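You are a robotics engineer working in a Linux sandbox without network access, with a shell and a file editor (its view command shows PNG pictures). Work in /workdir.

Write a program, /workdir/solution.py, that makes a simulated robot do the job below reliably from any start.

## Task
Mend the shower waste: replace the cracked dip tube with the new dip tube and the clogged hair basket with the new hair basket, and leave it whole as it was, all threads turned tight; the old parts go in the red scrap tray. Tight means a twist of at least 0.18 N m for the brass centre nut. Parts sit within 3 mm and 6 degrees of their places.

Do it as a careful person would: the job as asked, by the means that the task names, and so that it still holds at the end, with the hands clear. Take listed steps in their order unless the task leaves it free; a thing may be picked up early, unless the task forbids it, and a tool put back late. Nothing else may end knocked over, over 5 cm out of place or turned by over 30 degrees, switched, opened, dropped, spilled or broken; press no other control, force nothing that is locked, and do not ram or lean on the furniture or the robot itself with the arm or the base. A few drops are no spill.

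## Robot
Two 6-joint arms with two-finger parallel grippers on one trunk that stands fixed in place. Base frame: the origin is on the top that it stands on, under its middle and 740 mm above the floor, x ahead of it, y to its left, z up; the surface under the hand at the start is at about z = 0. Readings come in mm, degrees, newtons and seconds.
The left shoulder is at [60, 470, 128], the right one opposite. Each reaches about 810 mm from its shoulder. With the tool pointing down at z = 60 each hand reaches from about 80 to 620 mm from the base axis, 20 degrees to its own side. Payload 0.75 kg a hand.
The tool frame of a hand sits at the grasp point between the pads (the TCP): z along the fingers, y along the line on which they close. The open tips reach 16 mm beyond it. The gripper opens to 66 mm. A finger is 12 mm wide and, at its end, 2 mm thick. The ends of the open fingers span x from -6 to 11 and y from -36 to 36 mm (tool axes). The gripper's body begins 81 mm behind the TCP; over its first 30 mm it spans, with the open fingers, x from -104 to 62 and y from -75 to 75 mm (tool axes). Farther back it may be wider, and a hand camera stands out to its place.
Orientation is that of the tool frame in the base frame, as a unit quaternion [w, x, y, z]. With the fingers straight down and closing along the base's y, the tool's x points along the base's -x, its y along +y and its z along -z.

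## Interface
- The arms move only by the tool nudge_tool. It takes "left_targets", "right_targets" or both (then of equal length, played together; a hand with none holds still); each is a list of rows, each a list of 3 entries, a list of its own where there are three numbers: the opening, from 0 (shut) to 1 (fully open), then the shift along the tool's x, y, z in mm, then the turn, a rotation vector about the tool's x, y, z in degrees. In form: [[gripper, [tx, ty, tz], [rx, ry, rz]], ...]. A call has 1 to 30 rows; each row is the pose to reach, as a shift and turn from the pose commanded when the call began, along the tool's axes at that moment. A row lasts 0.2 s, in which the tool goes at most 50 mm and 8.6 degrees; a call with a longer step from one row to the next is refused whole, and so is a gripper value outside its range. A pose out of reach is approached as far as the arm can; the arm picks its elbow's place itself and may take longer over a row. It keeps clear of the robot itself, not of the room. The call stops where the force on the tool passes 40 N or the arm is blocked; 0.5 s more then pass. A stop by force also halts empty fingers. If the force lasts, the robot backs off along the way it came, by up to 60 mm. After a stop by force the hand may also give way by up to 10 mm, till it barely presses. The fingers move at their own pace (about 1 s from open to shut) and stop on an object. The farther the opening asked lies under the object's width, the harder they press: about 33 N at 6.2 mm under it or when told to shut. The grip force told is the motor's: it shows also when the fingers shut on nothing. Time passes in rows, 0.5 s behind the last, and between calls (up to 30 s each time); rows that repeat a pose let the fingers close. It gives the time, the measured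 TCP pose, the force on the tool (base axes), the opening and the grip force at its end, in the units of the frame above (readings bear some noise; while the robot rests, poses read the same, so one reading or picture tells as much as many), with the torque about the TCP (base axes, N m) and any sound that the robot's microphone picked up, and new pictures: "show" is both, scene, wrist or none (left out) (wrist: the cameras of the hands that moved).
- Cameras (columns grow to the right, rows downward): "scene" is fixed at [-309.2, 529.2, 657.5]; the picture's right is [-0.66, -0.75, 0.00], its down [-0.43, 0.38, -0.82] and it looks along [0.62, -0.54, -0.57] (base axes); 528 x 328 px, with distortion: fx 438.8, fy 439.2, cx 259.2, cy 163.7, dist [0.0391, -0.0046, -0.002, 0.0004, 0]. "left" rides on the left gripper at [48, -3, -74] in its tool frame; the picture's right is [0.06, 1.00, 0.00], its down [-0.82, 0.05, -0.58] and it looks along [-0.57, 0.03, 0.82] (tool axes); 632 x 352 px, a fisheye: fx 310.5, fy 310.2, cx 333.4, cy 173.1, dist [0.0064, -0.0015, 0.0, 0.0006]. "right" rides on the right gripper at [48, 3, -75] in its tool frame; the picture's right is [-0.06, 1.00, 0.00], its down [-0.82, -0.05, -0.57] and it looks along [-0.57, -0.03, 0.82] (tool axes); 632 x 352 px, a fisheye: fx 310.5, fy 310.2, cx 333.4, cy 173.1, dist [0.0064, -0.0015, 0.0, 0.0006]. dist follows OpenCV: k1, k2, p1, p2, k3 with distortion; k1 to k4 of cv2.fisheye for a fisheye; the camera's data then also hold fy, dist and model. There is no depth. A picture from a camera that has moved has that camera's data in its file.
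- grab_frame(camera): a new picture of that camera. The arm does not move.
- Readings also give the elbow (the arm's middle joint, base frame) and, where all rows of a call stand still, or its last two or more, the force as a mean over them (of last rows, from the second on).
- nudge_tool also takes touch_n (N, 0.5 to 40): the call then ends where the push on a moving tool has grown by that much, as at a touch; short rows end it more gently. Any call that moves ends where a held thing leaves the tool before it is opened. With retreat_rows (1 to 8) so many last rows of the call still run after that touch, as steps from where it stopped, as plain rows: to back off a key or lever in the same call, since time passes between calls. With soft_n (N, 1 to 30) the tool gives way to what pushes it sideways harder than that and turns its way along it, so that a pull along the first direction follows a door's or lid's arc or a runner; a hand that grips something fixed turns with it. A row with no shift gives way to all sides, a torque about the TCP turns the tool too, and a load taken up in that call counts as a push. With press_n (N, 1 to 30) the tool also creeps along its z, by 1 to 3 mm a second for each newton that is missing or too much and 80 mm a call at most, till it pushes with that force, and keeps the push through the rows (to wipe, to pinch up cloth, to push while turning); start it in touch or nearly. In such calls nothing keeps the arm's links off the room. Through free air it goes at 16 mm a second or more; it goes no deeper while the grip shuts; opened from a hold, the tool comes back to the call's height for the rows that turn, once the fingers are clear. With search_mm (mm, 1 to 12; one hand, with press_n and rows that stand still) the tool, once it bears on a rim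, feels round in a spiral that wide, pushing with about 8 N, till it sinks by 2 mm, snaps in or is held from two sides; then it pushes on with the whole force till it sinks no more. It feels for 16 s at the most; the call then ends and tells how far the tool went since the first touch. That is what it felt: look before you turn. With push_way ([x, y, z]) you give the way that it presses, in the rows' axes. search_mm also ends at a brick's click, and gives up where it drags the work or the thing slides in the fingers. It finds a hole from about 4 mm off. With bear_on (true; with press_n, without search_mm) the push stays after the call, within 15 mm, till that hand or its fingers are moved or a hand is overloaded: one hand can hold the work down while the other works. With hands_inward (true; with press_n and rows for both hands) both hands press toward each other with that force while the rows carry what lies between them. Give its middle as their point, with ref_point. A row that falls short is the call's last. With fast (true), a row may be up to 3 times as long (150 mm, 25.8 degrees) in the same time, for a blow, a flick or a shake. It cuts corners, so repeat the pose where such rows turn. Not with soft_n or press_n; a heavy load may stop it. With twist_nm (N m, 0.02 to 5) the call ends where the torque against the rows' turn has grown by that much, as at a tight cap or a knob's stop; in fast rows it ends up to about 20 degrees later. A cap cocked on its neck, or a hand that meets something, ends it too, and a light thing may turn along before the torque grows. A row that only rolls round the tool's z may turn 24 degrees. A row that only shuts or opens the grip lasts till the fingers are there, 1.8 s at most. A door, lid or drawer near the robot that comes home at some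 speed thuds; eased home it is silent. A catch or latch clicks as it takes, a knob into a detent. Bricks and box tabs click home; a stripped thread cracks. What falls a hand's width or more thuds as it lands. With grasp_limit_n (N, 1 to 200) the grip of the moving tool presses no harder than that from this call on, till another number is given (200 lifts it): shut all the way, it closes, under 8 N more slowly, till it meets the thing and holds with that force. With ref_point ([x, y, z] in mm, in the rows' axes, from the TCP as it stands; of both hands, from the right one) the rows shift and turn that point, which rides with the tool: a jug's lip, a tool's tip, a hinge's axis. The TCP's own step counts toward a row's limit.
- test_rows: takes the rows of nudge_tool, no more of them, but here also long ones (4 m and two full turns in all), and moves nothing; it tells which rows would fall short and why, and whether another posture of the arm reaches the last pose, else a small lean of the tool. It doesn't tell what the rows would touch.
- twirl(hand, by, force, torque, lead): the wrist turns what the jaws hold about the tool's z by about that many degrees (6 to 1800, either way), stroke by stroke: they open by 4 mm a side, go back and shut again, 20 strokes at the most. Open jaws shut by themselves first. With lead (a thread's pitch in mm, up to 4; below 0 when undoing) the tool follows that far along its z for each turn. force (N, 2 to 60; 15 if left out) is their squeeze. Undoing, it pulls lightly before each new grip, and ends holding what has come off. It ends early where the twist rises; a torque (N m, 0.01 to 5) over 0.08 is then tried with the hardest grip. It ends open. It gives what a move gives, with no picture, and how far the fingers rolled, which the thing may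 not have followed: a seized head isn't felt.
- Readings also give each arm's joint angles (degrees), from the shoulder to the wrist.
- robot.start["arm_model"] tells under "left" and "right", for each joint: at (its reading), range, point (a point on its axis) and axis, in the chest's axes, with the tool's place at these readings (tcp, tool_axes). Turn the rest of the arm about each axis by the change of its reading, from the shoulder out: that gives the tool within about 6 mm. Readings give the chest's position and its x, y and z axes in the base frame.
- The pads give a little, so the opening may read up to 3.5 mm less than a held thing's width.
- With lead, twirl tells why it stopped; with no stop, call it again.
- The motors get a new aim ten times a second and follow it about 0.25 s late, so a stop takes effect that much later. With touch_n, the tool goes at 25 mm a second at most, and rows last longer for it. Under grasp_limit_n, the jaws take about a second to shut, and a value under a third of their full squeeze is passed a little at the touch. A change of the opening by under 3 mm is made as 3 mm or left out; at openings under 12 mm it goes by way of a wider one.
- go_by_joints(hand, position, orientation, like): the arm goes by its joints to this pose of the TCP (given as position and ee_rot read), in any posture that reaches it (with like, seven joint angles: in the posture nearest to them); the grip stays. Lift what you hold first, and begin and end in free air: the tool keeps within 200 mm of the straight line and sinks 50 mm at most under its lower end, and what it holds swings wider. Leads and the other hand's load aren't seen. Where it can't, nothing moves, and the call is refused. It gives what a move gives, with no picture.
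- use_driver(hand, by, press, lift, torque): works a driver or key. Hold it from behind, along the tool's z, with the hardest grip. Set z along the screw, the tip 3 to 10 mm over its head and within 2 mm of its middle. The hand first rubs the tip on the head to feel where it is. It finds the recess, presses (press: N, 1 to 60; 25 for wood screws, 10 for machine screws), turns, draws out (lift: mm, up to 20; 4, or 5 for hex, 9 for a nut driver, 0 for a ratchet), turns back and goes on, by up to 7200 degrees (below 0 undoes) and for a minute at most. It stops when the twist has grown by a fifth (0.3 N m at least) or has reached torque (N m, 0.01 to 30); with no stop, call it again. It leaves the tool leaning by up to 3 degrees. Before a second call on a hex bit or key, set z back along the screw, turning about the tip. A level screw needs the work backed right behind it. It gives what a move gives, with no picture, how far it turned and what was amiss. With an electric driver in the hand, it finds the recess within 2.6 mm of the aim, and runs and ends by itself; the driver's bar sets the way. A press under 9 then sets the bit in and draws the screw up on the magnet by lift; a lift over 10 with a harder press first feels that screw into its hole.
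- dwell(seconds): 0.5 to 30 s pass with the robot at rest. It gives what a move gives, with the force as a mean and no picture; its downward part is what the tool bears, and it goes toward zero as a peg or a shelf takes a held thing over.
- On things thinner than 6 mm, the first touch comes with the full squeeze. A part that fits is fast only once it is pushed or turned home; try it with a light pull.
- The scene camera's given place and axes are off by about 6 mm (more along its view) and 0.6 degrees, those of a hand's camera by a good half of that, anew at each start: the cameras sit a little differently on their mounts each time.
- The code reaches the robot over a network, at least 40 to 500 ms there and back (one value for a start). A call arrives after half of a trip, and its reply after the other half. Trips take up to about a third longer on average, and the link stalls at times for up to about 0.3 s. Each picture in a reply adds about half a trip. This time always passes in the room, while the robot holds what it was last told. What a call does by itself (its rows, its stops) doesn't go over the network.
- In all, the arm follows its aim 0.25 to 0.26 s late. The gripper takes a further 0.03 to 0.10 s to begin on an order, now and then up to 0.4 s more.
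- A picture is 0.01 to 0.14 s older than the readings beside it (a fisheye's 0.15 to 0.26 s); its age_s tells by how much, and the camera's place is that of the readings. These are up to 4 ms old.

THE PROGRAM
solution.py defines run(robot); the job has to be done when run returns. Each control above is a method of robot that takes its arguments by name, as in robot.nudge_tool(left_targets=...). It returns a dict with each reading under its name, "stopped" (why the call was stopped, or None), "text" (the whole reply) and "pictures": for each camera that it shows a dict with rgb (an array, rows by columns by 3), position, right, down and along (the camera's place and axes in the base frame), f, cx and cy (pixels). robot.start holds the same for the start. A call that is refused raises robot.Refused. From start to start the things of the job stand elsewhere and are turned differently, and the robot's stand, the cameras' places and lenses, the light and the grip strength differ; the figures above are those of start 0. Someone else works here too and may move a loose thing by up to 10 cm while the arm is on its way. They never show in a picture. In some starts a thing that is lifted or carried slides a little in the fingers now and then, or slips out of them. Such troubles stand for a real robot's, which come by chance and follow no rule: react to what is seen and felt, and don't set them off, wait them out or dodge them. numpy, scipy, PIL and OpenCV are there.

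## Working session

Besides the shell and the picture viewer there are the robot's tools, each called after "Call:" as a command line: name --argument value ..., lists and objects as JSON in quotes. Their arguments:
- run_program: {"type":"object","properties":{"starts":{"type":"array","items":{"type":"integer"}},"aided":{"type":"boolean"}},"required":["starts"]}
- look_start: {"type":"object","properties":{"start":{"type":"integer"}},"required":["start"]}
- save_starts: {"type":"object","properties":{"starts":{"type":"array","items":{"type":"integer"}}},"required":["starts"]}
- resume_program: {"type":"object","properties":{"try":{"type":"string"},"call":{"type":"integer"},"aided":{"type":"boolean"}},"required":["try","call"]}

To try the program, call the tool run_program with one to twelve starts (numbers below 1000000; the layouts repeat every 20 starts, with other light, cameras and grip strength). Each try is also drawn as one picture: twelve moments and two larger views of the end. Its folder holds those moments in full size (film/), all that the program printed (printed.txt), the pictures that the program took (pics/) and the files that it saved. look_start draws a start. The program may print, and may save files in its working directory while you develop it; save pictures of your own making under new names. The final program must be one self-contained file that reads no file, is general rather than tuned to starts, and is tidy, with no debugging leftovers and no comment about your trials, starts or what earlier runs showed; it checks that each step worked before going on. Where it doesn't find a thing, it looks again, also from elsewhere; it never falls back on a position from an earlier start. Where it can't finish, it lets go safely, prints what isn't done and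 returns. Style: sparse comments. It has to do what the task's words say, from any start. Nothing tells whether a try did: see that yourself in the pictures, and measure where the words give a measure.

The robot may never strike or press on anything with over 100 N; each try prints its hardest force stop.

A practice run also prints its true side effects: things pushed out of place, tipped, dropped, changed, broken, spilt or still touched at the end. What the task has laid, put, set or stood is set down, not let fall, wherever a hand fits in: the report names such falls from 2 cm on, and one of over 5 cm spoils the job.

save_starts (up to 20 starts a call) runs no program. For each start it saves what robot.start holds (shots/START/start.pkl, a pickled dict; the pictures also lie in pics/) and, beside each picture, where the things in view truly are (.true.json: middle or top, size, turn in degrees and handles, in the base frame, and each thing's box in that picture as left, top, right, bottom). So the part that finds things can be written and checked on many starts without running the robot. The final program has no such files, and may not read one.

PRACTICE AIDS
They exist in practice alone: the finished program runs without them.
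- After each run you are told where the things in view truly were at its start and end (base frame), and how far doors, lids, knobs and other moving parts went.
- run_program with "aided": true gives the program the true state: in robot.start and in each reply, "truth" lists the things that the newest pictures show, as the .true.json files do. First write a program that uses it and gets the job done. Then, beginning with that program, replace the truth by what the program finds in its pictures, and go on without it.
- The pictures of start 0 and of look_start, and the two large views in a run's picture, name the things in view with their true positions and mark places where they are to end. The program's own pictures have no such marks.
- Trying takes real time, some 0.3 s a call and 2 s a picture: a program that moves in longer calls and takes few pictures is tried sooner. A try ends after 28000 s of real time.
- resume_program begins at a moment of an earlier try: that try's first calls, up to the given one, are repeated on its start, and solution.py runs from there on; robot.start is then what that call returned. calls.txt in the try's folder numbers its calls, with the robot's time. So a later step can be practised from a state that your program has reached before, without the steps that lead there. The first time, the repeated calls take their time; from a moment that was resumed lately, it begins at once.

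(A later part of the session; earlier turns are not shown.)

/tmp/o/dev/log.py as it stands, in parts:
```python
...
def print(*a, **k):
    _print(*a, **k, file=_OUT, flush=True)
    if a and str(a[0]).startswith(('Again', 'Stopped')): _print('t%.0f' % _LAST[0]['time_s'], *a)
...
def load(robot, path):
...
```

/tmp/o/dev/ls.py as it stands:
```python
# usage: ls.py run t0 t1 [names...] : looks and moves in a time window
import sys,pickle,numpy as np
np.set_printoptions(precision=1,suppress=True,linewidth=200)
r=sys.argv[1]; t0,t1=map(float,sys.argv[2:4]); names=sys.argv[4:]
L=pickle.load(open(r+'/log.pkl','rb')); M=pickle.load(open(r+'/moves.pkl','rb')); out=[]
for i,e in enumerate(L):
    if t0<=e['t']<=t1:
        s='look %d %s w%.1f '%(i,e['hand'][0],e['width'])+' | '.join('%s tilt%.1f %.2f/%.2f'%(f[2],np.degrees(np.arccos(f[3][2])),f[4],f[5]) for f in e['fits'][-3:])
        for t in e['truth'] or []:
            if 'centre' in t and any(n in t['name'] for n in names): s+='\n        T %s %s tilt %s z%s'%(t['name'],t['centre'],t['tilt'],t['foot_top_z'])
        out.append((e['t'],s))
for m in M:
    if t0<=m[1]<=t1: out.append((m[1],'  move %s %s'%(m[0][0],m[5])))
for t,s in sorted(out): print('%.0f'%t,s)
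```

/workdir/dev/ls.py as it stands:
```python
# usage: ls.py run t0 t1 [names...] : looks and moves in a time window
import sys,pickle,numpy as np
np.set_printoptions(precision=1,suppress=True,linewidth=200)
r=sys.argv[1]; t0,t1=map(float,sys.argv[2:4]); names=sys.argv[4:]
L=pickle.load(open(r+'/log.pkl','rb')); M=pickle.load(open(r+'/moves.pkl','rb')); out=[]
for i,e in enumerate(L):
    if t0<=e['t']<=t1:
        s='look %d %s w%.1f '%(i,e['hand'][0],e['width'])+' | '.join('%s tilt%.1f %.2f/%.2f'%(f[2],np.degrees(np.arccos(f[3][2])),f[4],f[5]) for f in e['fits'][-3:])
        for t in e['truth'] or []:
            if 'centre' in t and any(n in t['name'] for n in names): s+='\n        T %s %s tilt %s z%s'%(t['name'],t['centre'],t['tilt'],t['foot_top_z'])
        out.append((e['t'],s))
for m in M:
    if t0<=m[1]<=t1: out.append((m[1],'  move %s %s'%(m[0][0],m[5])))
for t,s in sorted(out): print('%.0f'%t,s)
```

Call:
run_program --starts '[233,253,224,225,226,227,228,229,230,231,273,293]' --aided true

```text
start 233: the program ran to its end; ended at 992 s after 517 calls; force stops 0; side effects: none; picture: runs/058_start233/film.png
truly, at the start (base frame, mm): shower waste body middle [348.0, 12.0, 45.0], turned -106.0 degrees; new dip tube middle [361.0, 246.0, 30.0], turned -91.0 degrees; new hair basket middle [246.0, 228.0, 21.0], turned -91.0 degrees; chrome waste cover middle [338.0, 15.0, 90.0], turned -106.0 degrees; clogged hair basket middle [338.0, 15.0, 60.0], turned -106.0 degrees; red scrap tray top [271.0, -235.0, 4.0], turned -83.0 degrees; waste spares tray middle [317.0, 267.0, 19.0], turned -91.0 degrees; red scrap tray middle [271.0, -235.0, 14.0], turned -83.0 degrees; shower waste leaflet middle [571.0, 3.0, 133.0], turned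 -90.0 degrees
truly, at the end (base frame, mm): shower waste body middle [354.0, 3.0, 45.0], turned -103.0 degrees; new dip tube middle [344.0, 5.0, 42.0], turned -106.0 degrees; new hair basket middle [345.0, 5.0, 60.0], turned -99.0 degrees; chrome waste cover middle [344.0, 5.0, 90.0], turned -107.0 degrees; cracked dip tube middle [319.0, -235.0, 28.0], turned -119.0 degrees; clogged hair basket middle [219.0, -243.0, 19.0], turned -107.0 degrees; red scrap tray top [271.0, -235.0, 4.0], turned -83.0 degrees; red scrap tray middle [271.0, -235.0, 14.0], turned -83.0 degrees; waste spares tray middle [316.0, 268.0, 19.0], turned -91.0 degrees; tap grease tub middle [480.0, -510.0, 20.0], turned -110.0 degrees
t477 Again: the new tube got away.
t662 Again: the nut got away.

start 253: the program ran to its end; ended at 744 s after 436 calls; force stops 0; side effects: none; picture: runs/058_start253/film.png
truly, at the start (base frame, mm): shower waste body middle [348.0, 12.0, 45.0], turned -106.0 degrees; new dip tube middle [361.0, 246.0, 30.0], turned -91.0 degrees; new hair basket middle [246.0, 228.0, 21.0], turned -91.0 degrees; chrome waste cover middle [338.0, 15.0, 90.0], turned -106.0 degrees; red scrap tray top [271.0, -235.0, 4.0], turned -83.0 degrees; waste spares tray middle [317.0, 267.0, 19.0], turned -91.0 degrees; red scrap tray middle [271.0, -235.0, 14.0], turned -83.0 degrees; shower waste leaflet middle [571.0, 3.0, 133.0], turned -90.0 degrees
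truly, at the end (base frame, mm): shower waste body middle [348.0, 12.0, 45.0], turned -106.0 degrees; new dip tube middle [339.0, 15.0, 42.0], turned -114.0 degrees; new hair basket middle [338.0, 15.0, 60.0], turned -99.0 degrees; chrome waste cover middle [338.0, 15.0, 90.0], turned -109.0 degrees; cracked dip tube middle [314.0, -234.0, 28.0], turned -122.0 degrees; clogged hair basket middle [223.0, -241.0, 19.0], turned -113.0 degrees; red scrap tray top [271.0, -235.0, 4.0], turned -83.0 degrees; red scrap tray middle [271.0, -235.0, 14.0], turned -83.0 degrees; waste spares tray middle [317.0, 267.0, 19.0], turned -91.0 degrees; tap grease tub middle [480.0, -510.0, 20.0], turned -110.0 degrees

start 224: the program ran to its end; ended at 759 s after 427 calls; force stops 0; side effects: none; picture: runs/058_start224/film.png
truly, at the start (base frame, mm): shower waste body middle [349.0, -59.0, 45.0], turned -76.0 degrees; new dip tube middle [347.0, 194.0, 30.0], turned -93.0 degrees; new hair basket middle [257.0, 218.0, 20.0], turned 9.0 degrees; chrome waste cover middle [339.0, -62.0, 90.0], turned -76.0 degrees; red scrap tray top [275.0, -305.0, 4.0], turned -76.0 degrees; red scrap tray middle [275.0, -305.0, 14.0], turned -76.0 degrees; waste spares tray middle [303.0, 216.0, 19.0], turned -93.0 degrees; shower waste leaflet middle [579.0, -43.0, 133.0], turned -88.0 degrees
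truly, at the end (base frame, mm): shower waste body middle [345.0, -63.0, 45.0], turned -75.0 degrees; new dip tube middle [335.0, -65.0, 42.0], turned -112.0 degrees; new hair basket middle [335.0, -66.0, 60.0], turned -3.0 degrees; brass centre nut middle [335.0, -65.0, 82.0], turned -104.0 degrees; chrome waste cover middle [335.0, -65.0, 90.0], turned -75.0 degrees; cracked dip tube middle [317.0, -292.0, 28.0], turned -96.0 degrees; clogged hair basket middle [223.0, -317.0, 19.0], turned -90.0 degrees; red scrap tray top [275.0, -305.0, 4.0], turned -76.0 degrees; red scrap tray middle [275.0, -305.0, 14.0], turned -76.0 degrees; waste spares tray middle [302.0, 216.0, 19.0], turned -93.0 degrees; thread tape reel middle [462.0, 507.0, 23.0], turned -90.0 degrees; thread tape reel middle [460.0, 510.0, 8.0], turned -90.0 degrees

start 225: the program ran to its end; ended at 923 s after 514 calls; force stops 0; side effects: none; picture: runs/058_start225/film.png
truly, at the start (base frame, mm): shower waste body middle [158.0, -14.0, 45.0], turned -94.0 degrees; new dip tube middle [266.0, 227.0, 30.0], turned -90.0 degrees; new hair basket middle [151.0, 206.0, 21.0], turned -90.0 degrees; chrome waste cover middle [148.0, -13.0, 90.0], turned -94.0 degrees; clogged hair basket middle [148.0, -13.0, 60.0], turned -94.0 degrees; red scrap tray top [183.0, -254.0, 4.0], turned -99.0 degrees; shower waste leaflet middle [483.0, 43.0, 133.0], turned -90.0 degrees; waste spares tray middle [221.0, 247.0, 19.0], turned -90.0 degrees; red scrap tray middle [183.0, -254.0, 14.0], turned -99.0 degrees; thread tape reel middle [362.0, 557.0, 23.0], turned -90.0 degrees
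truly, at the end (base frame, mm): shower waste body middle [158.0, -14.0, 45.0], turned -95.0 degrees; new dip tube middle [148.0, -13.0, 42.0], turned -124.0 degrees; new hair basket middle [147.0, -13.0, 60.0], turned -99.0 degrees; brass centre nut middle [147.0, -13.0, 82.0], turned -86.0 degrees; chrome waste cover middle [147.0, -13.0, 90.0], turned -94.0 degrees; cracked dip tube middle [230.0, -263.0, 28.0], turned -119.0 degrees; clogged hair basket middle [132.0, -246.0, 19.0], turned -116.0 degrees; red scrap tray top [184.0, -254.0, 4.0], turned -99.0 degrees; red scrap tray middle [184.0, -254.0, 14.0], turned -99.0 degrees; waste spares tray middle [221.0, 247.0, 19.0], turned -90.0 degrees; thread tape reel middle [362.0, 557.0, 23.0], turned -90.0 degrees; thread tape reel middle [360.0, 560.0, 8.0], turned -90.0 degrees; tap grease tub middle [380.0, -560.0, 20.0], turned -110.0 degrees
t532 Again: the nut got away.
t592 Again: the nut got away.

start 226: the program ran to its end; ended at 757 s after 430 calls; force stops 0; side effects: none; picture: runs/058_start226/film.png
truly, at the start (base frame, mm): shower waste body middle [328.0, 40.0, 45.0], turned -62.0 degrees; new dip tube middle [370.0, 265.0, 30.0], turned -90.0 degrees; new hair basket middle [255.0, 245.0, 21.0], turned -90.0 degrees; chrome waste cover middle [319.0, 35.0, 90.0], turned -62.0 degrees; cracked dip tube middle [319.0, 35.0, 42.0], turned -62.0 degrees; red scrap tray top [252.0, -227.0, 4.0], turned -66.0 degrees; waste spares tray middle [325.0, 285.0, 19.0], turned -90.0 degrees; shower waste leaflet middle [587.0, 44.0, 133.0], turned -90.0 degrees; red scrap tray middle [252.0, -227.0, 14.0], turned -66.0 degrees
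truly, at the end (base frame, mm): shower waste body middle [328.0, 40.0, 45.0], turned -62.0 degrees; new dip tube middle [319.0, 36.0, 42.0], turned -116.0 degrees; new hair basket middle [319.0, 36.0, 60.0], turned -102.0 degrees; chrome waste cover middle [319.0, 35.0, 90.0], turned -62.0 degrees; cracked dip tube middle [286.0, -206.0, 28.0], turned -79.0 degrees; clogged hair basket middle [202.0, -253.0, 19.0], turned -68.0 degrees; red scrap tray top [252.0, -227.0, 4.0], turned -66.0 degrees; red scrap tray middle [252.0, -227.0, 14.0], turned -66.0 degrees; waste spares tray middle [325.0, 285.0, 19.0], turned -90.0 degrees; tap grease tub middle [480.0, -510.0, 20.0], turned -110.0 degrees

start 227: the program ran to its end; ended at 917 s after 427 calls; force stops 0; side effects: none; picture: runs/058_start227/film.png
truly, at the start (base frame, mm): shower waste body middle [275.0, -14.0, 45.0], turned -49.0 degrees; new dip tube middle [317.0, 214.0, 30.0], turned -91.0 degrees; new hair basket middle [200.0, 250.0, 19.0], turned -39.0 degrees; chrome waste cover middle [268.0, -20.0, 90.0], turned -49.0 degrees; red scrap tray top [252.0, -265.0, 4.0], turned -92.0 degrees; waste spares tray middle [272.0, 235.0, 19.0], turned -91.0 degrees; shower waste leaflet middle [522.0, -66.0, 133.0], turned -89.0 degrees; red scrap tray middle [252.0, -265.0, 14.0], turned -92.0 degrees
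truly, at the end (base frame, mm): shower waste body middle [274.0, -18.0, 45.0], turned -49.0 degrees; new dip tube middle [266.0, -25.0, 42.0], turned -115.0 degrees; new hair basket middle [266.0, -25.0, 60.0], turned -55.0 degrees; brass centre nut middle [266.0, -25.0, 82.0], turned -89.0 degrees; chrome waste cover middle [266.0, -25.0, 90.0], turned -49.0 degrees; cracked dip tube middle [298.0, -269.0, 28.0], turned -73.0 degrees; clogged hair basket middle [199.0, -261.0, 19.0], turned -59.0 degrees; red scrap tray top [252.0, -265.0, 4.0], turned -92.0 degrees; red scrap tray middle [252.0, -265.0, 14.0], turned -92.0 degrees; waste spares tray middle [272.0, 236.0, 19.0], turned -91.0 degrees; thread tape reel middle [410.0, 560.0, 8.0], turned -90.0 degrees; tap grease tub middle [430.0, -560.0, 20.0], turned -110.0 degrees

start 228: the program ran to its end; ended at 762 s after 437 calls; force stops 0; side effects: none; picture: runs/058_start228/film.png
truly, at the start (base frame, mm): shower waste body middle [295.0, -52.0, 45.0], turned -59.0 degrees; new dip tube middle [256.0, 255.0, 28.0], turned 85.0 degrees; new hair basket middle [267.0, 127.0, 19.0], turned 37.0 degrees; chrome waste cover middle [286.0, -57.0, 90.0], turned -59.0 degrees; cracked dip tube middle [286.0, -57.0, 42.0], turned -59.0 degrees; red scrap tray top [278.0, -327.0, 4.0], turned -68.0 degrees; waste spares tray middle [255.0, 191.0, 19.0], turned -82.0 degrees; red scrap tray middle [278.0, -327.0, 14.0], turned -68.0 degrees; shower waste leaflet middle [573.0, -72.0, 133.0], turned -88.0 degrees
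truly, at the end (base frame, mm): shower waste body middle [297.0, -50.0, 45.0], turned -59.0 degrees; new dip tube middle [288.0, -55.0, 42.0], turned 65.0 degrees; new hair basket middle [288.0, -55.0, 60.0], turned 58.0 degrees; brass centre nut middle [288.0, -56.0, 82.0], turned -79.0 degrees; chrome waste cover middle [288.0, -56.0, 90.0], turned -59.0 degrees; cracked dip tube middle [325.0, -306.0, 28.0], turned -89.0 degrees; clogged hair basket middle [229.0, -347.0, 19.0], turned -84.0 degrees; red scrap tray top [278.0, -327.0, 4.0], turned -68.0 degrees; red scrap tray middle [278.0, -327.0, 14.0], turned -68.0 degrees; waste spares tray middle [255.0, 191.0, 19.0], turned -82.0 degrees

start 229: the program ran to its end; ended at 732 s after 416 calls; force stops 0; side effects: none; picture: runs/058_start229/film.png
truly, at the start (base frame, mm): shower waste body middle [304.0, -12.0, 45.0], turned -91.0 degrees; new dip tube middle [371.0, 251.0, 28.0], turned 75.0 degrees; new hair basket middle [255.0, 145.0, 21.0], turned -90.0 degrees; chrome waste cover middle [294.0, -12.0, 90.0], turned -91.0 degrees; cracked dip tube middle [294.0, -12.0, 42.0], turned -91.0 degrees; red scrap tray top [307.0, -261.0, 4.0], turned -76.0 degrees; waste spares tray middle [325.0, 185.0, 19.0], turned -90.0 degrees; red scrap tray middle [307.0, -261.0, 14.0], turned -76.0 degrees; shower waste leaflet middle [575.0, -72.0, 133.0], turned -90.0 degrees; thread tape reel middle [462.0, 507.0, 23.0], turned -90.0 degrees; thread tape reel middle [460.0, 510.0, 8.0], turned -90.0 degrees
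truly, at the end (base frame, mm): shower waste body middle [302.0, -16.0, 45.0], turned -91.0 degrees; new dip tube middle [292.0, -15.0, 42.0], turned 44.0 degrees; new hair basket middle [291.0, -15.0, 60.0], turned -97.0 degrees; brass centre nut middle [292.0, -16.0, 82.0], turned -114.0 degrees; chrome waste cover middle [292.0, -16.0, 90.0], turned -92.0 degrees; cracked dip tube middle [346.0, -252.0, 28.0], turned -117.0 degrees; clogged hair basket middle [257.0, -273.0, 19.0], turned -108.0 degrees; red scrap tray top [307.0, -261.0, 4.0], turned -76.0 degrees; red scrap tray middle [307.0, -261.0, 14.0], turned -76.0 degrees; waste spares tray middle [325.0, 185.0, 19.0], turned -90.0 degrees; thread tape reel middle [462.0, 507.0, 23.0], turned -90.0 degrees; thread tape reel middle [460.0, 510.0, 8.0], turned -90.0 degrees

start 230: the program ran to its end; ended at 698 s after 415 calls; force stops 0; side effects: none; picture: runs/058_start230/film.png
truly, at the start (base frame, mm): shower waste body middle [222.0, -59.0, 45.0], turned -61.0 degrees; new dip tube middle [357.0, 193.0, 30.0], turned -86.0 degrees; new hair basket middle [255.0, 245.0, 19.0], turned -103.0 degrees; chrome waste cover middle [213.0, -64.0, 90.0], turned -61.0 degrees; clogged hair basket middle [213.0, -64.0, 60.0], turned -61.0 degrees; red scrap tray top [323.0, -310.0, 4.0], turned -79.0 degrees; waste spares tray middle [311.0, 210.0, 19.0], turned -86.0 degrees; red scrap tray middle [323.0, -310.0, 14.0], turned -79.0 degrees; shower waste leaflet middle [578.0, -60.0, 133.0], turned -89.0 degrees
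truly, at the end (base frame, mm): shower waste body middle [222.0, -61.0, 45.0], turned -63.0 degrees; new dip tube middle [214.0, -66.0, 42.0], turned -119.0 degrees; new hair basket middle [214.0, -66.0, 60.0], turned -129.0 degrees; brass centre nut middle [213.0, -66.0, 82.0], turned -79.0 degrees; chrome waste cover middle [213.0, -66.0, 90.0], turned -61.0 degrees; cracked dip tube middle [368.0, -304.0, 28.0], turned -104.0 degrees; clogged hair basket middle [270.0, -322.0, 19.0], turned -95.0 degrees; red scrap tray top [323.0, -310.0, 4.0], turned -79.0 degrees; red scrap tray middle [323.0, -310.0, 14.0], turned -79.0 degrees; waste spares tray middle [311.0, 210.0, 19.0], turned -86.0 degrees; thread tape reel middle [462.0, 507.0, 23.0], turned -90.0 degrees; thread tape reel middle [460.0, 510.0, 8.0], turned -90.0 degrees

start 231: the program ran to its end; ended at 769 s after 417 calls; force stops 0; side effects: none; picture: runs/058_start231/film.png
truly, at the start (base frame, mm): shower waste body middle [252.0, -57.0, 45.0], turned -78.0 degrees; new dip tube middle [345.0, 211.0, 29.0], turned 2.0 degrees; new hair basket middle [281.0, 117.0, 19.0], turned 164.0 degrees; chrome waste cover middle [242.0, -59.0, 90.0], turned -78.0 degrees; clogged hair basket middle [242.0, -59.0, 60.0], turned -78.0 degrees; red scrap tray top [311.0, -332.0, 4.0], turned -109.0 degrees; waste spares tray middle [291.0, 168.0, 19.0], turned -96.0 degrees; shower waste leaflet middle [570.0, 50.0, 133.0], turned -92.0 degrees; red scrap tray middle [311.0, -332.0, 14.0], turned -109.0 degrees
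truly, at the end (base frame, mm): shower waste body middle [254.0, -56.0, 45.0], turned -78.0 degrees; new dip tube middle [244.0, -58.0, 42.0], turned -26.0 degrees; new hair basket middle [244.0, -59.0, 60.0], turned 99.0 degrees; brass centre nut middle [244.0, -58.0, 82.0], turned -88.0 degrees; chrome waste cover middle [244.0, -58.0, 90.0], turned -80.0 degrees; cracked dip tube middle [356.0, -353.0, 28.0], turned -122.0 degrees; clogged hair basket middle [262.0, -318.0, 19.0], turned -107.0 degrees; red scrap tray top [311.0, -332.0, 4.0], turned -109.0 degrees; red scrap tray middle [311.0, -332.0, 14.0], turned -109.0 degrees; waste spares tray middle [291.0, 168.0, 19.0], turned -96.0 degrees; thread tape reel middle [462.0, 507.0, 23.0], turned -90.0 degrees; thread tape reel middle [460.0, 510.0, 8.0], turned -90.0 degrees

start 273: the program ran to its end; ended at 719 s after 423 calls; force stops 0; side effects: none; picture: runs/058_start273/film.png
truly, at the start (base frame, mm): shower waste body middle [348.0, 12.0, 45.0], turned -106.0 degrees; new dip tube middle [361.0, 246.0, 30.0], turned -91.0 degrees; new hair basket middle [246.0, 228.0, 21.0], turned -91.0 degrees; chrome waste cover middle [338.0, 15.0, 90.0], turned -106.0 degrees; clogged hair basket middle [338.0, 15.0, 60.0], turned -106.0 degrees; red scrap tray top [271.0, -235.0, 4.0], turned -83.0 degrees; shower waste leaflet middle [571.0, 3.0, 133.0], turned -90.0 degrees; red scrap tray middle [271.0, -235.0, 14.0], turned -83.0 degrees; waste spares tray middle [317.0, 267.0, 19.0], turned -91.0 degrees
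truly, at the end (base frame, mm): shower waste body middle [347.0, 13.0, 45.0], turned -106.0 degrees; new dip tube middle [338.0, 15.0, 42.0], turned -113.0 degrees; new hair basket middle [338.0, 15.0, 60.0], turned -98.0 degrees; chrome waste cover middle [337.0, 16.0, 90.0], turned -109.0 degrees; cracked dip tube middle [314.0, -231.0, 28.0], turned -123.0 degrees; clogged hair basket middle [215.0, -240.0, 19.0], turned -111.0 degrees; red scrap tray top [271.0, -235.0, 4.0], turned -83.0 degrees; red scrap tray middle [271.0, -235.0, 14.0], turned -83.0 degrees; waste spares tray middle [317.0, 267.0, 19.0], turned -91.0 degrees; tap grease tub middle [480.0, -510.0, 20.0], turned -110.0 degrees

start 293: the program ran to its end; ended at 577 s after 240 calls; force stops 6, the hardest at 53 N; side effects: none; picture: runs/058_start293/film.png
truly, at the start (base frame, mm): shower waste body middle [348.0, 12.0, 45.0], turned -106.0 degrees; new dip tube middle [361.0, 246.0, 30.0], turned -91.0 degrees; new hair basket middle [246.0, 228.0, 21.0], turned -91.0 degrees; chrome waste cover middle [338.0, 15.0, 90.0], turned -106.0 degrees; red scrap tray top [271.0, -235.0, 4.0], turned -83.0 degrees; waste spares tray middle [317.0, 267.0, 19.0], turned -91.0 degrees; red scrap tray middle [271.0, -235.0, 14.0], turned -83.0 degrees; shower waste leaflet middle [571.0, 3.0, 133.0], turned -90.0 degrees
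truly, at the end (base frame, mm): shower waste body middle [346.0, 12.0, 45.0], turned -110.0 degrees; new dip tube middle [361.0, 246.0, 30.0], turned -91.0 degrees; new hair basket middle [246.0, 228.0, 21.0], turned -91.0 degrees; brass centre nut middle [268.0, 38.0, 13.0], turned 116.0 degrees; chrome waste cover middle [68.0, 204.0, 23.0], turned -106.0 degrees; cracked dip tube middle [336.0, 15.0, 42.0], turned -110.0 degrees; clogged hair basket middle [336.0, 15.0, 60.0], turned -108.0 degrees; red scrap tray top [271.0, -235.0, 4.0], turned -83.0 degrees; red scrap tray middle [271.0, -235.0, 14.0], turned -83.0 degrees; waste spares tray middle [317.0, 267.0, 19.0], turned -91.0 degrees; tap grease tub middle [480.0, -510.0, 20.0], turned -110.0 degrees
t346 Again: the nut got away.
t368 Again: the nut could not be gripped.
t389 Again: the nut could not be gripped.
t416 Again: the nut could not be gripped.
t487 Again: the nut could not be gripped.
t515 Again: the nut could not be gripped.
t542 Again: the nut could not be gripped.
t569 Again: the nut could not be gripped.
t569 Stopped, as the nut could not be gripped. Not done: undo the nut, scrap the clogged basket, scrap the cracked tube, fit the new tube, fit the new basket, tighten the nut, put on the cover.
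```

```bash
cd /workdir; sed -n '/s2.pkl/,$p' runs/058_start293/dev.txt | cut -c1-230 | head -90
```

```text
[s2.pkl call 80]
80 t179 undo_nut 
77.5 79.9 81.9 83.8 lift [ 0.1 -0.3 10.4] [ 1.3 -0.4  0.1]
135 t310 park left
spot [132. 120.   0.] 75.98759 [  0.  40. -40.  80. -80.]
  ! 136 313.3 left stopped in row 8 (left hand): the held thing left the tool; the commanded pose is now the measured one
137 t314 locate left nut
140 t318 search left nut
142 t325 examine left nut
examined 0.62 (array([273.4,  33.6,   9.6]), 88)
     T brass centre nut [272.0, 36.0, 13.0] yaw 119.0 tilt 90 [-3.0, 30.0]
Again: the nut got away.
[s2.pkl call 148]
148 t346 undo_nut 
148 t346 pick_up left nut
grip cost 30.3 way 66 slope 115 lean -75 tool 31 room 0.6
151 t355 take left nut
  ! 154 363.7 left stopped in row 6 (left hand): the force on the tool passed its limit at 53 N (the readings are from after the stop); the commanded pose is now the measured one
Again: the nut could not be gripped.
[s2.pkl call 157]
157 t368 undo_nut 
157 t368 pick_up left nut
grip cost 35.9 way 65 slope 115 lean -75 tool 30 room 1.1
161 t376 take left nut
  ! 164 384.5 left stopped in row 6 (left hand): the force on the tool passed its limit at 51 N (the readings are from after the stop); the commanded pose is now the measured one
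Again: the nut could not be gripped.
[s2.pkl call 167]
167 t389 undo_nut 
167 t389 pick_up left nut
grip cost 36.7 way 230 slope -45 lean 15 tool 43 room -2.0
171 t397 take left nut
  ! 176 411.6 left stopped in row 4 (left hand): the force on the tool passed its limit at 47 N (the readings are from after the stop); the commanded pose is now the measured one
Again: the nut could not be gripped.
[s2.pkl call 179]
179 t416 undo_nut 
179 t416 pick_up left nut
179 t416 search left nut
182 t425 examine left nut
examined 0.37 (array([334.6,  18. ,  90.5]), 112)
     T brass centre nut [272.0, 36.0, 13.0] yaw 119.0 tilt 90 [-3.0, 30.0]
grip cost 38.3 way 380 slope 60 lean -20 tool 40 room -1.9
195 t473 take left nut
Again: the nut could not be gripped.
[s2.pkl call 202]
202 t487 undo_nut 
202 t487 pick_up left nut
grip cost 29.3 way 200 slope -115 lean 85 tool 39 room 1.1
206 t496 take left nut
  ! 211 510.9 left stopped in row 4 (left hand): the force on the tool passed its limit at 46 N (the readings are from after the stop); the commanded pose is now the measured one
Again: the nut could not be gripped.
[s2.pkl call 214]
214 t515 undo_nut 
214 t515 pick_up left nut
grip cost 34.7 way 380 slope 80 lean -40 tool 31 room -0.0
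219 t528 take left nut
  ! 223 538.2 left stopped in row 4 (left hand): the force on the tool passed its limit at 45 N (the readings are from after the stop); the commanded pose is now the measured one
Again: the nut could not be gripped.
[s2.pkl call 226]
226 t542 undo_nut 
226 t542 pick_up left nut
grip cost 37.5 way 200 slope -110 lean 80 tool 37 room 1.0
230 t551 take left nut
  ! 235 564.9 left stopped in row 4 (left hand): the force on the tool passed its limit at 40 N (the readings are from after the stop); the commanded pose is now the measured one
Again: the nut could not be gripped.
Stopped, as the nut could not be gripped. Not done: undo the nut, scrap the clogged basket, scrap the cracked tube, fit the new tube, fit the new basket, tighten the nut, put on the cover.
238 t569 leave 
```

```bash
cd /workdir && for s in 233 225; do echo == $s; grep -B7 -A3 "locate" runs/058_start$s/dev.txt | cut -c1-250; done
```

```text
== 233
[s5.pkl call 200]
200 t419 fit_spare new tube
201 t422 pick_up left new tube
grip cost -17.1 way 0 slope 6 lean 0 tool 7 room 45.1
204 t428 take left new tube
213 t443 insert left new tube
  ! 214 444.2 left stopped in row 5 (left hand): the held thing left the tool; the commanded pose is now the measured one
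215 t445 locate left new tube
218 t449 search left new tube
220 t452 examine left new tube
examined 0.71 (array([365.9, 244.7,  28.6]), 2)
--
[s7.pkl call 288]
288 t603 do_up_nut 
288 t603 pick_up left nut
grip cost -18.0 way 0 slope 0 lean 0 tool 0 room 14.2
291 t610 take left nut
301 t625 insert left nut
  ! 302 626.1 left stopped in row 5 (left hand): the held thing left the tool; the commanded pose is now the measured one
303 t627 locate left nut
306 t631 search left nut
308 t636 examine left nut
examined 0.77 (array([130.4, 113.4,   5.7]), 2)
== 225
     T chrome waste cover [-10.0, -209.0, 23.0] yaw -94.0 tilt 0 [0.0, 45.0]
[s7.pkl call 259]
259 t473 do_up_nut 
260 t477 pick_up right nut
grip cost -18.0 way 0 slope 0 lean 0 tool 0 room 28.1
263 t483 take right nut
  ! 271 495.0 right stopped in row 4 (right hand): the held thing left the tool; the commanded pose is now the measured one
272 t496 locate right nut
275 t499 search right nut
278 t507 examine right nut
examined 0.74 (array([ -75.3, -278.9,    5.5]), 0)
--
[s7.pkl call 289]
289 t532 do_up_nut 
289 t532 pick_up right nut
grip cost -18.0 way 0 slope 0 lean 0 tool 0 room 26.0
293 t547 take right nut
301 t558 insert right nut
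  ! 303 563.1 right heard: thud | stopped in row 9 (right hand): the held thing left the tool; the commanded pose is now the measured one
304 t564 locate right nut
307 t567 search right nut
309 t572 examine right nut
examined 0.69 (array([  56.4, -137.7,   10. ]), 91)
```

```bash
cd /workdir && python3 dev/ls.py runs/058_start293 320 420 | cut -c1-170; python3 - <<'E'
import pickle
L=pickle.load(open('/workdir/runs/058_start293/log.pkl','rb')); print([(i,round(e['t'])) for i,e in enumerate(L) if e['t']>310])
E
```

```text
324   move l [224.2 115.5 230.2]
325 look 34 l w65.6 [371.7 -30.8   3.8] tilt0.1 0.34/1.00
333   move l [295.9  70.  133.9]
334 look 35 l w65.6 [280.7  39.    9.6] tilt90.6 0.63/1.00 | [278.2  31.    0.8] tilt33.8 0.27/1.00 | [275.9  40.2   2.3] tilt30.0 0.35/1.00
340   move l [232.6  37.6 134.8]
341 look 36 l w65.6 [282.7  38.5   9.2] tilt90.0 0.60/1.00 | [285.9  26.    0.9] tilt33.7 0.33/1.00 | [272.7  37.3   2.1] tilt31.3 0.36/1.00
345   move l [255.4  71.3 133.8]
346 look 37 l w65.6 [282.1  38.6   9.9] tilt91.8 0.64/1.00 | [280.7  30.8   0.8] tilt33.2 0.40/1.00 | [278.9  41.4   2.7] tilt30.9 0.36/1.00
352   move l [259.4  38.7 139.3]
354   move l [259.2  38.5  69.1]
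355 look 38 l w65.6 [267.5  30.7  10.2] tilt88.2 0.57/1.00 | [271.9 -44.3   0. ] tilt0.0 0.16/0.33
358   move l [259.   38.5 140.3]
362   move l [268.   27.5 138.6]
364   move l [267.1  27.3  97.2]
365   move l [266.8  27.2  96.8]
368   move l [258.3  13.3 123.2]
369   move l [257.8  13.  138.4]
373   move l [259.4  40.6 141.6]
375   move l [260.1  40.1  69.7]
376 look 39 l w65.6 [267.   30.8  11. ] tilt88.2 0.59/1.00 | [271.8 -44.3   0. ] tilt0.0 0.18/0.30
379   move l [259.7  39.8 140.8]
383   move l [267.5  27.4 139.1]
384   move l [266.5  27.   96.8]
386   move l [266.1  27.5  96.8]
389   move l [257.4  12.9 123.3]
390   move l [257.2  12.1 139. ]
394   move l [259.1  40.7 140.3]
396   move l [258.7  39.9  71.6]
397 look 40 l w65.9 [267.  31.  11.] tilt88.2 0.56/1.00 | [306.4  20.1   0. ] tilt0.0 0.13/1.00
400   move l [259.   40.1 139.2]
408   move l [283.7  40.8 140.2]
410   move l [292.1  39.9  77. ]
412   move l [291.7  39.6  77.4]
413   move l [292.3  40.   77.3]
416   move l [312.9  53.6  99.2]
418   move l [313.3  53.  138. ]
[(34, 325), (35, 334), (36, 341), (37, 346), (38, 355), (39, 376), (40, 397), (41, 425), (42, 433), (43, 441), (44, 446), (45, 455), (46, 462), (47, 473), (48, 496), (49, 528), (50, 551)]
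```

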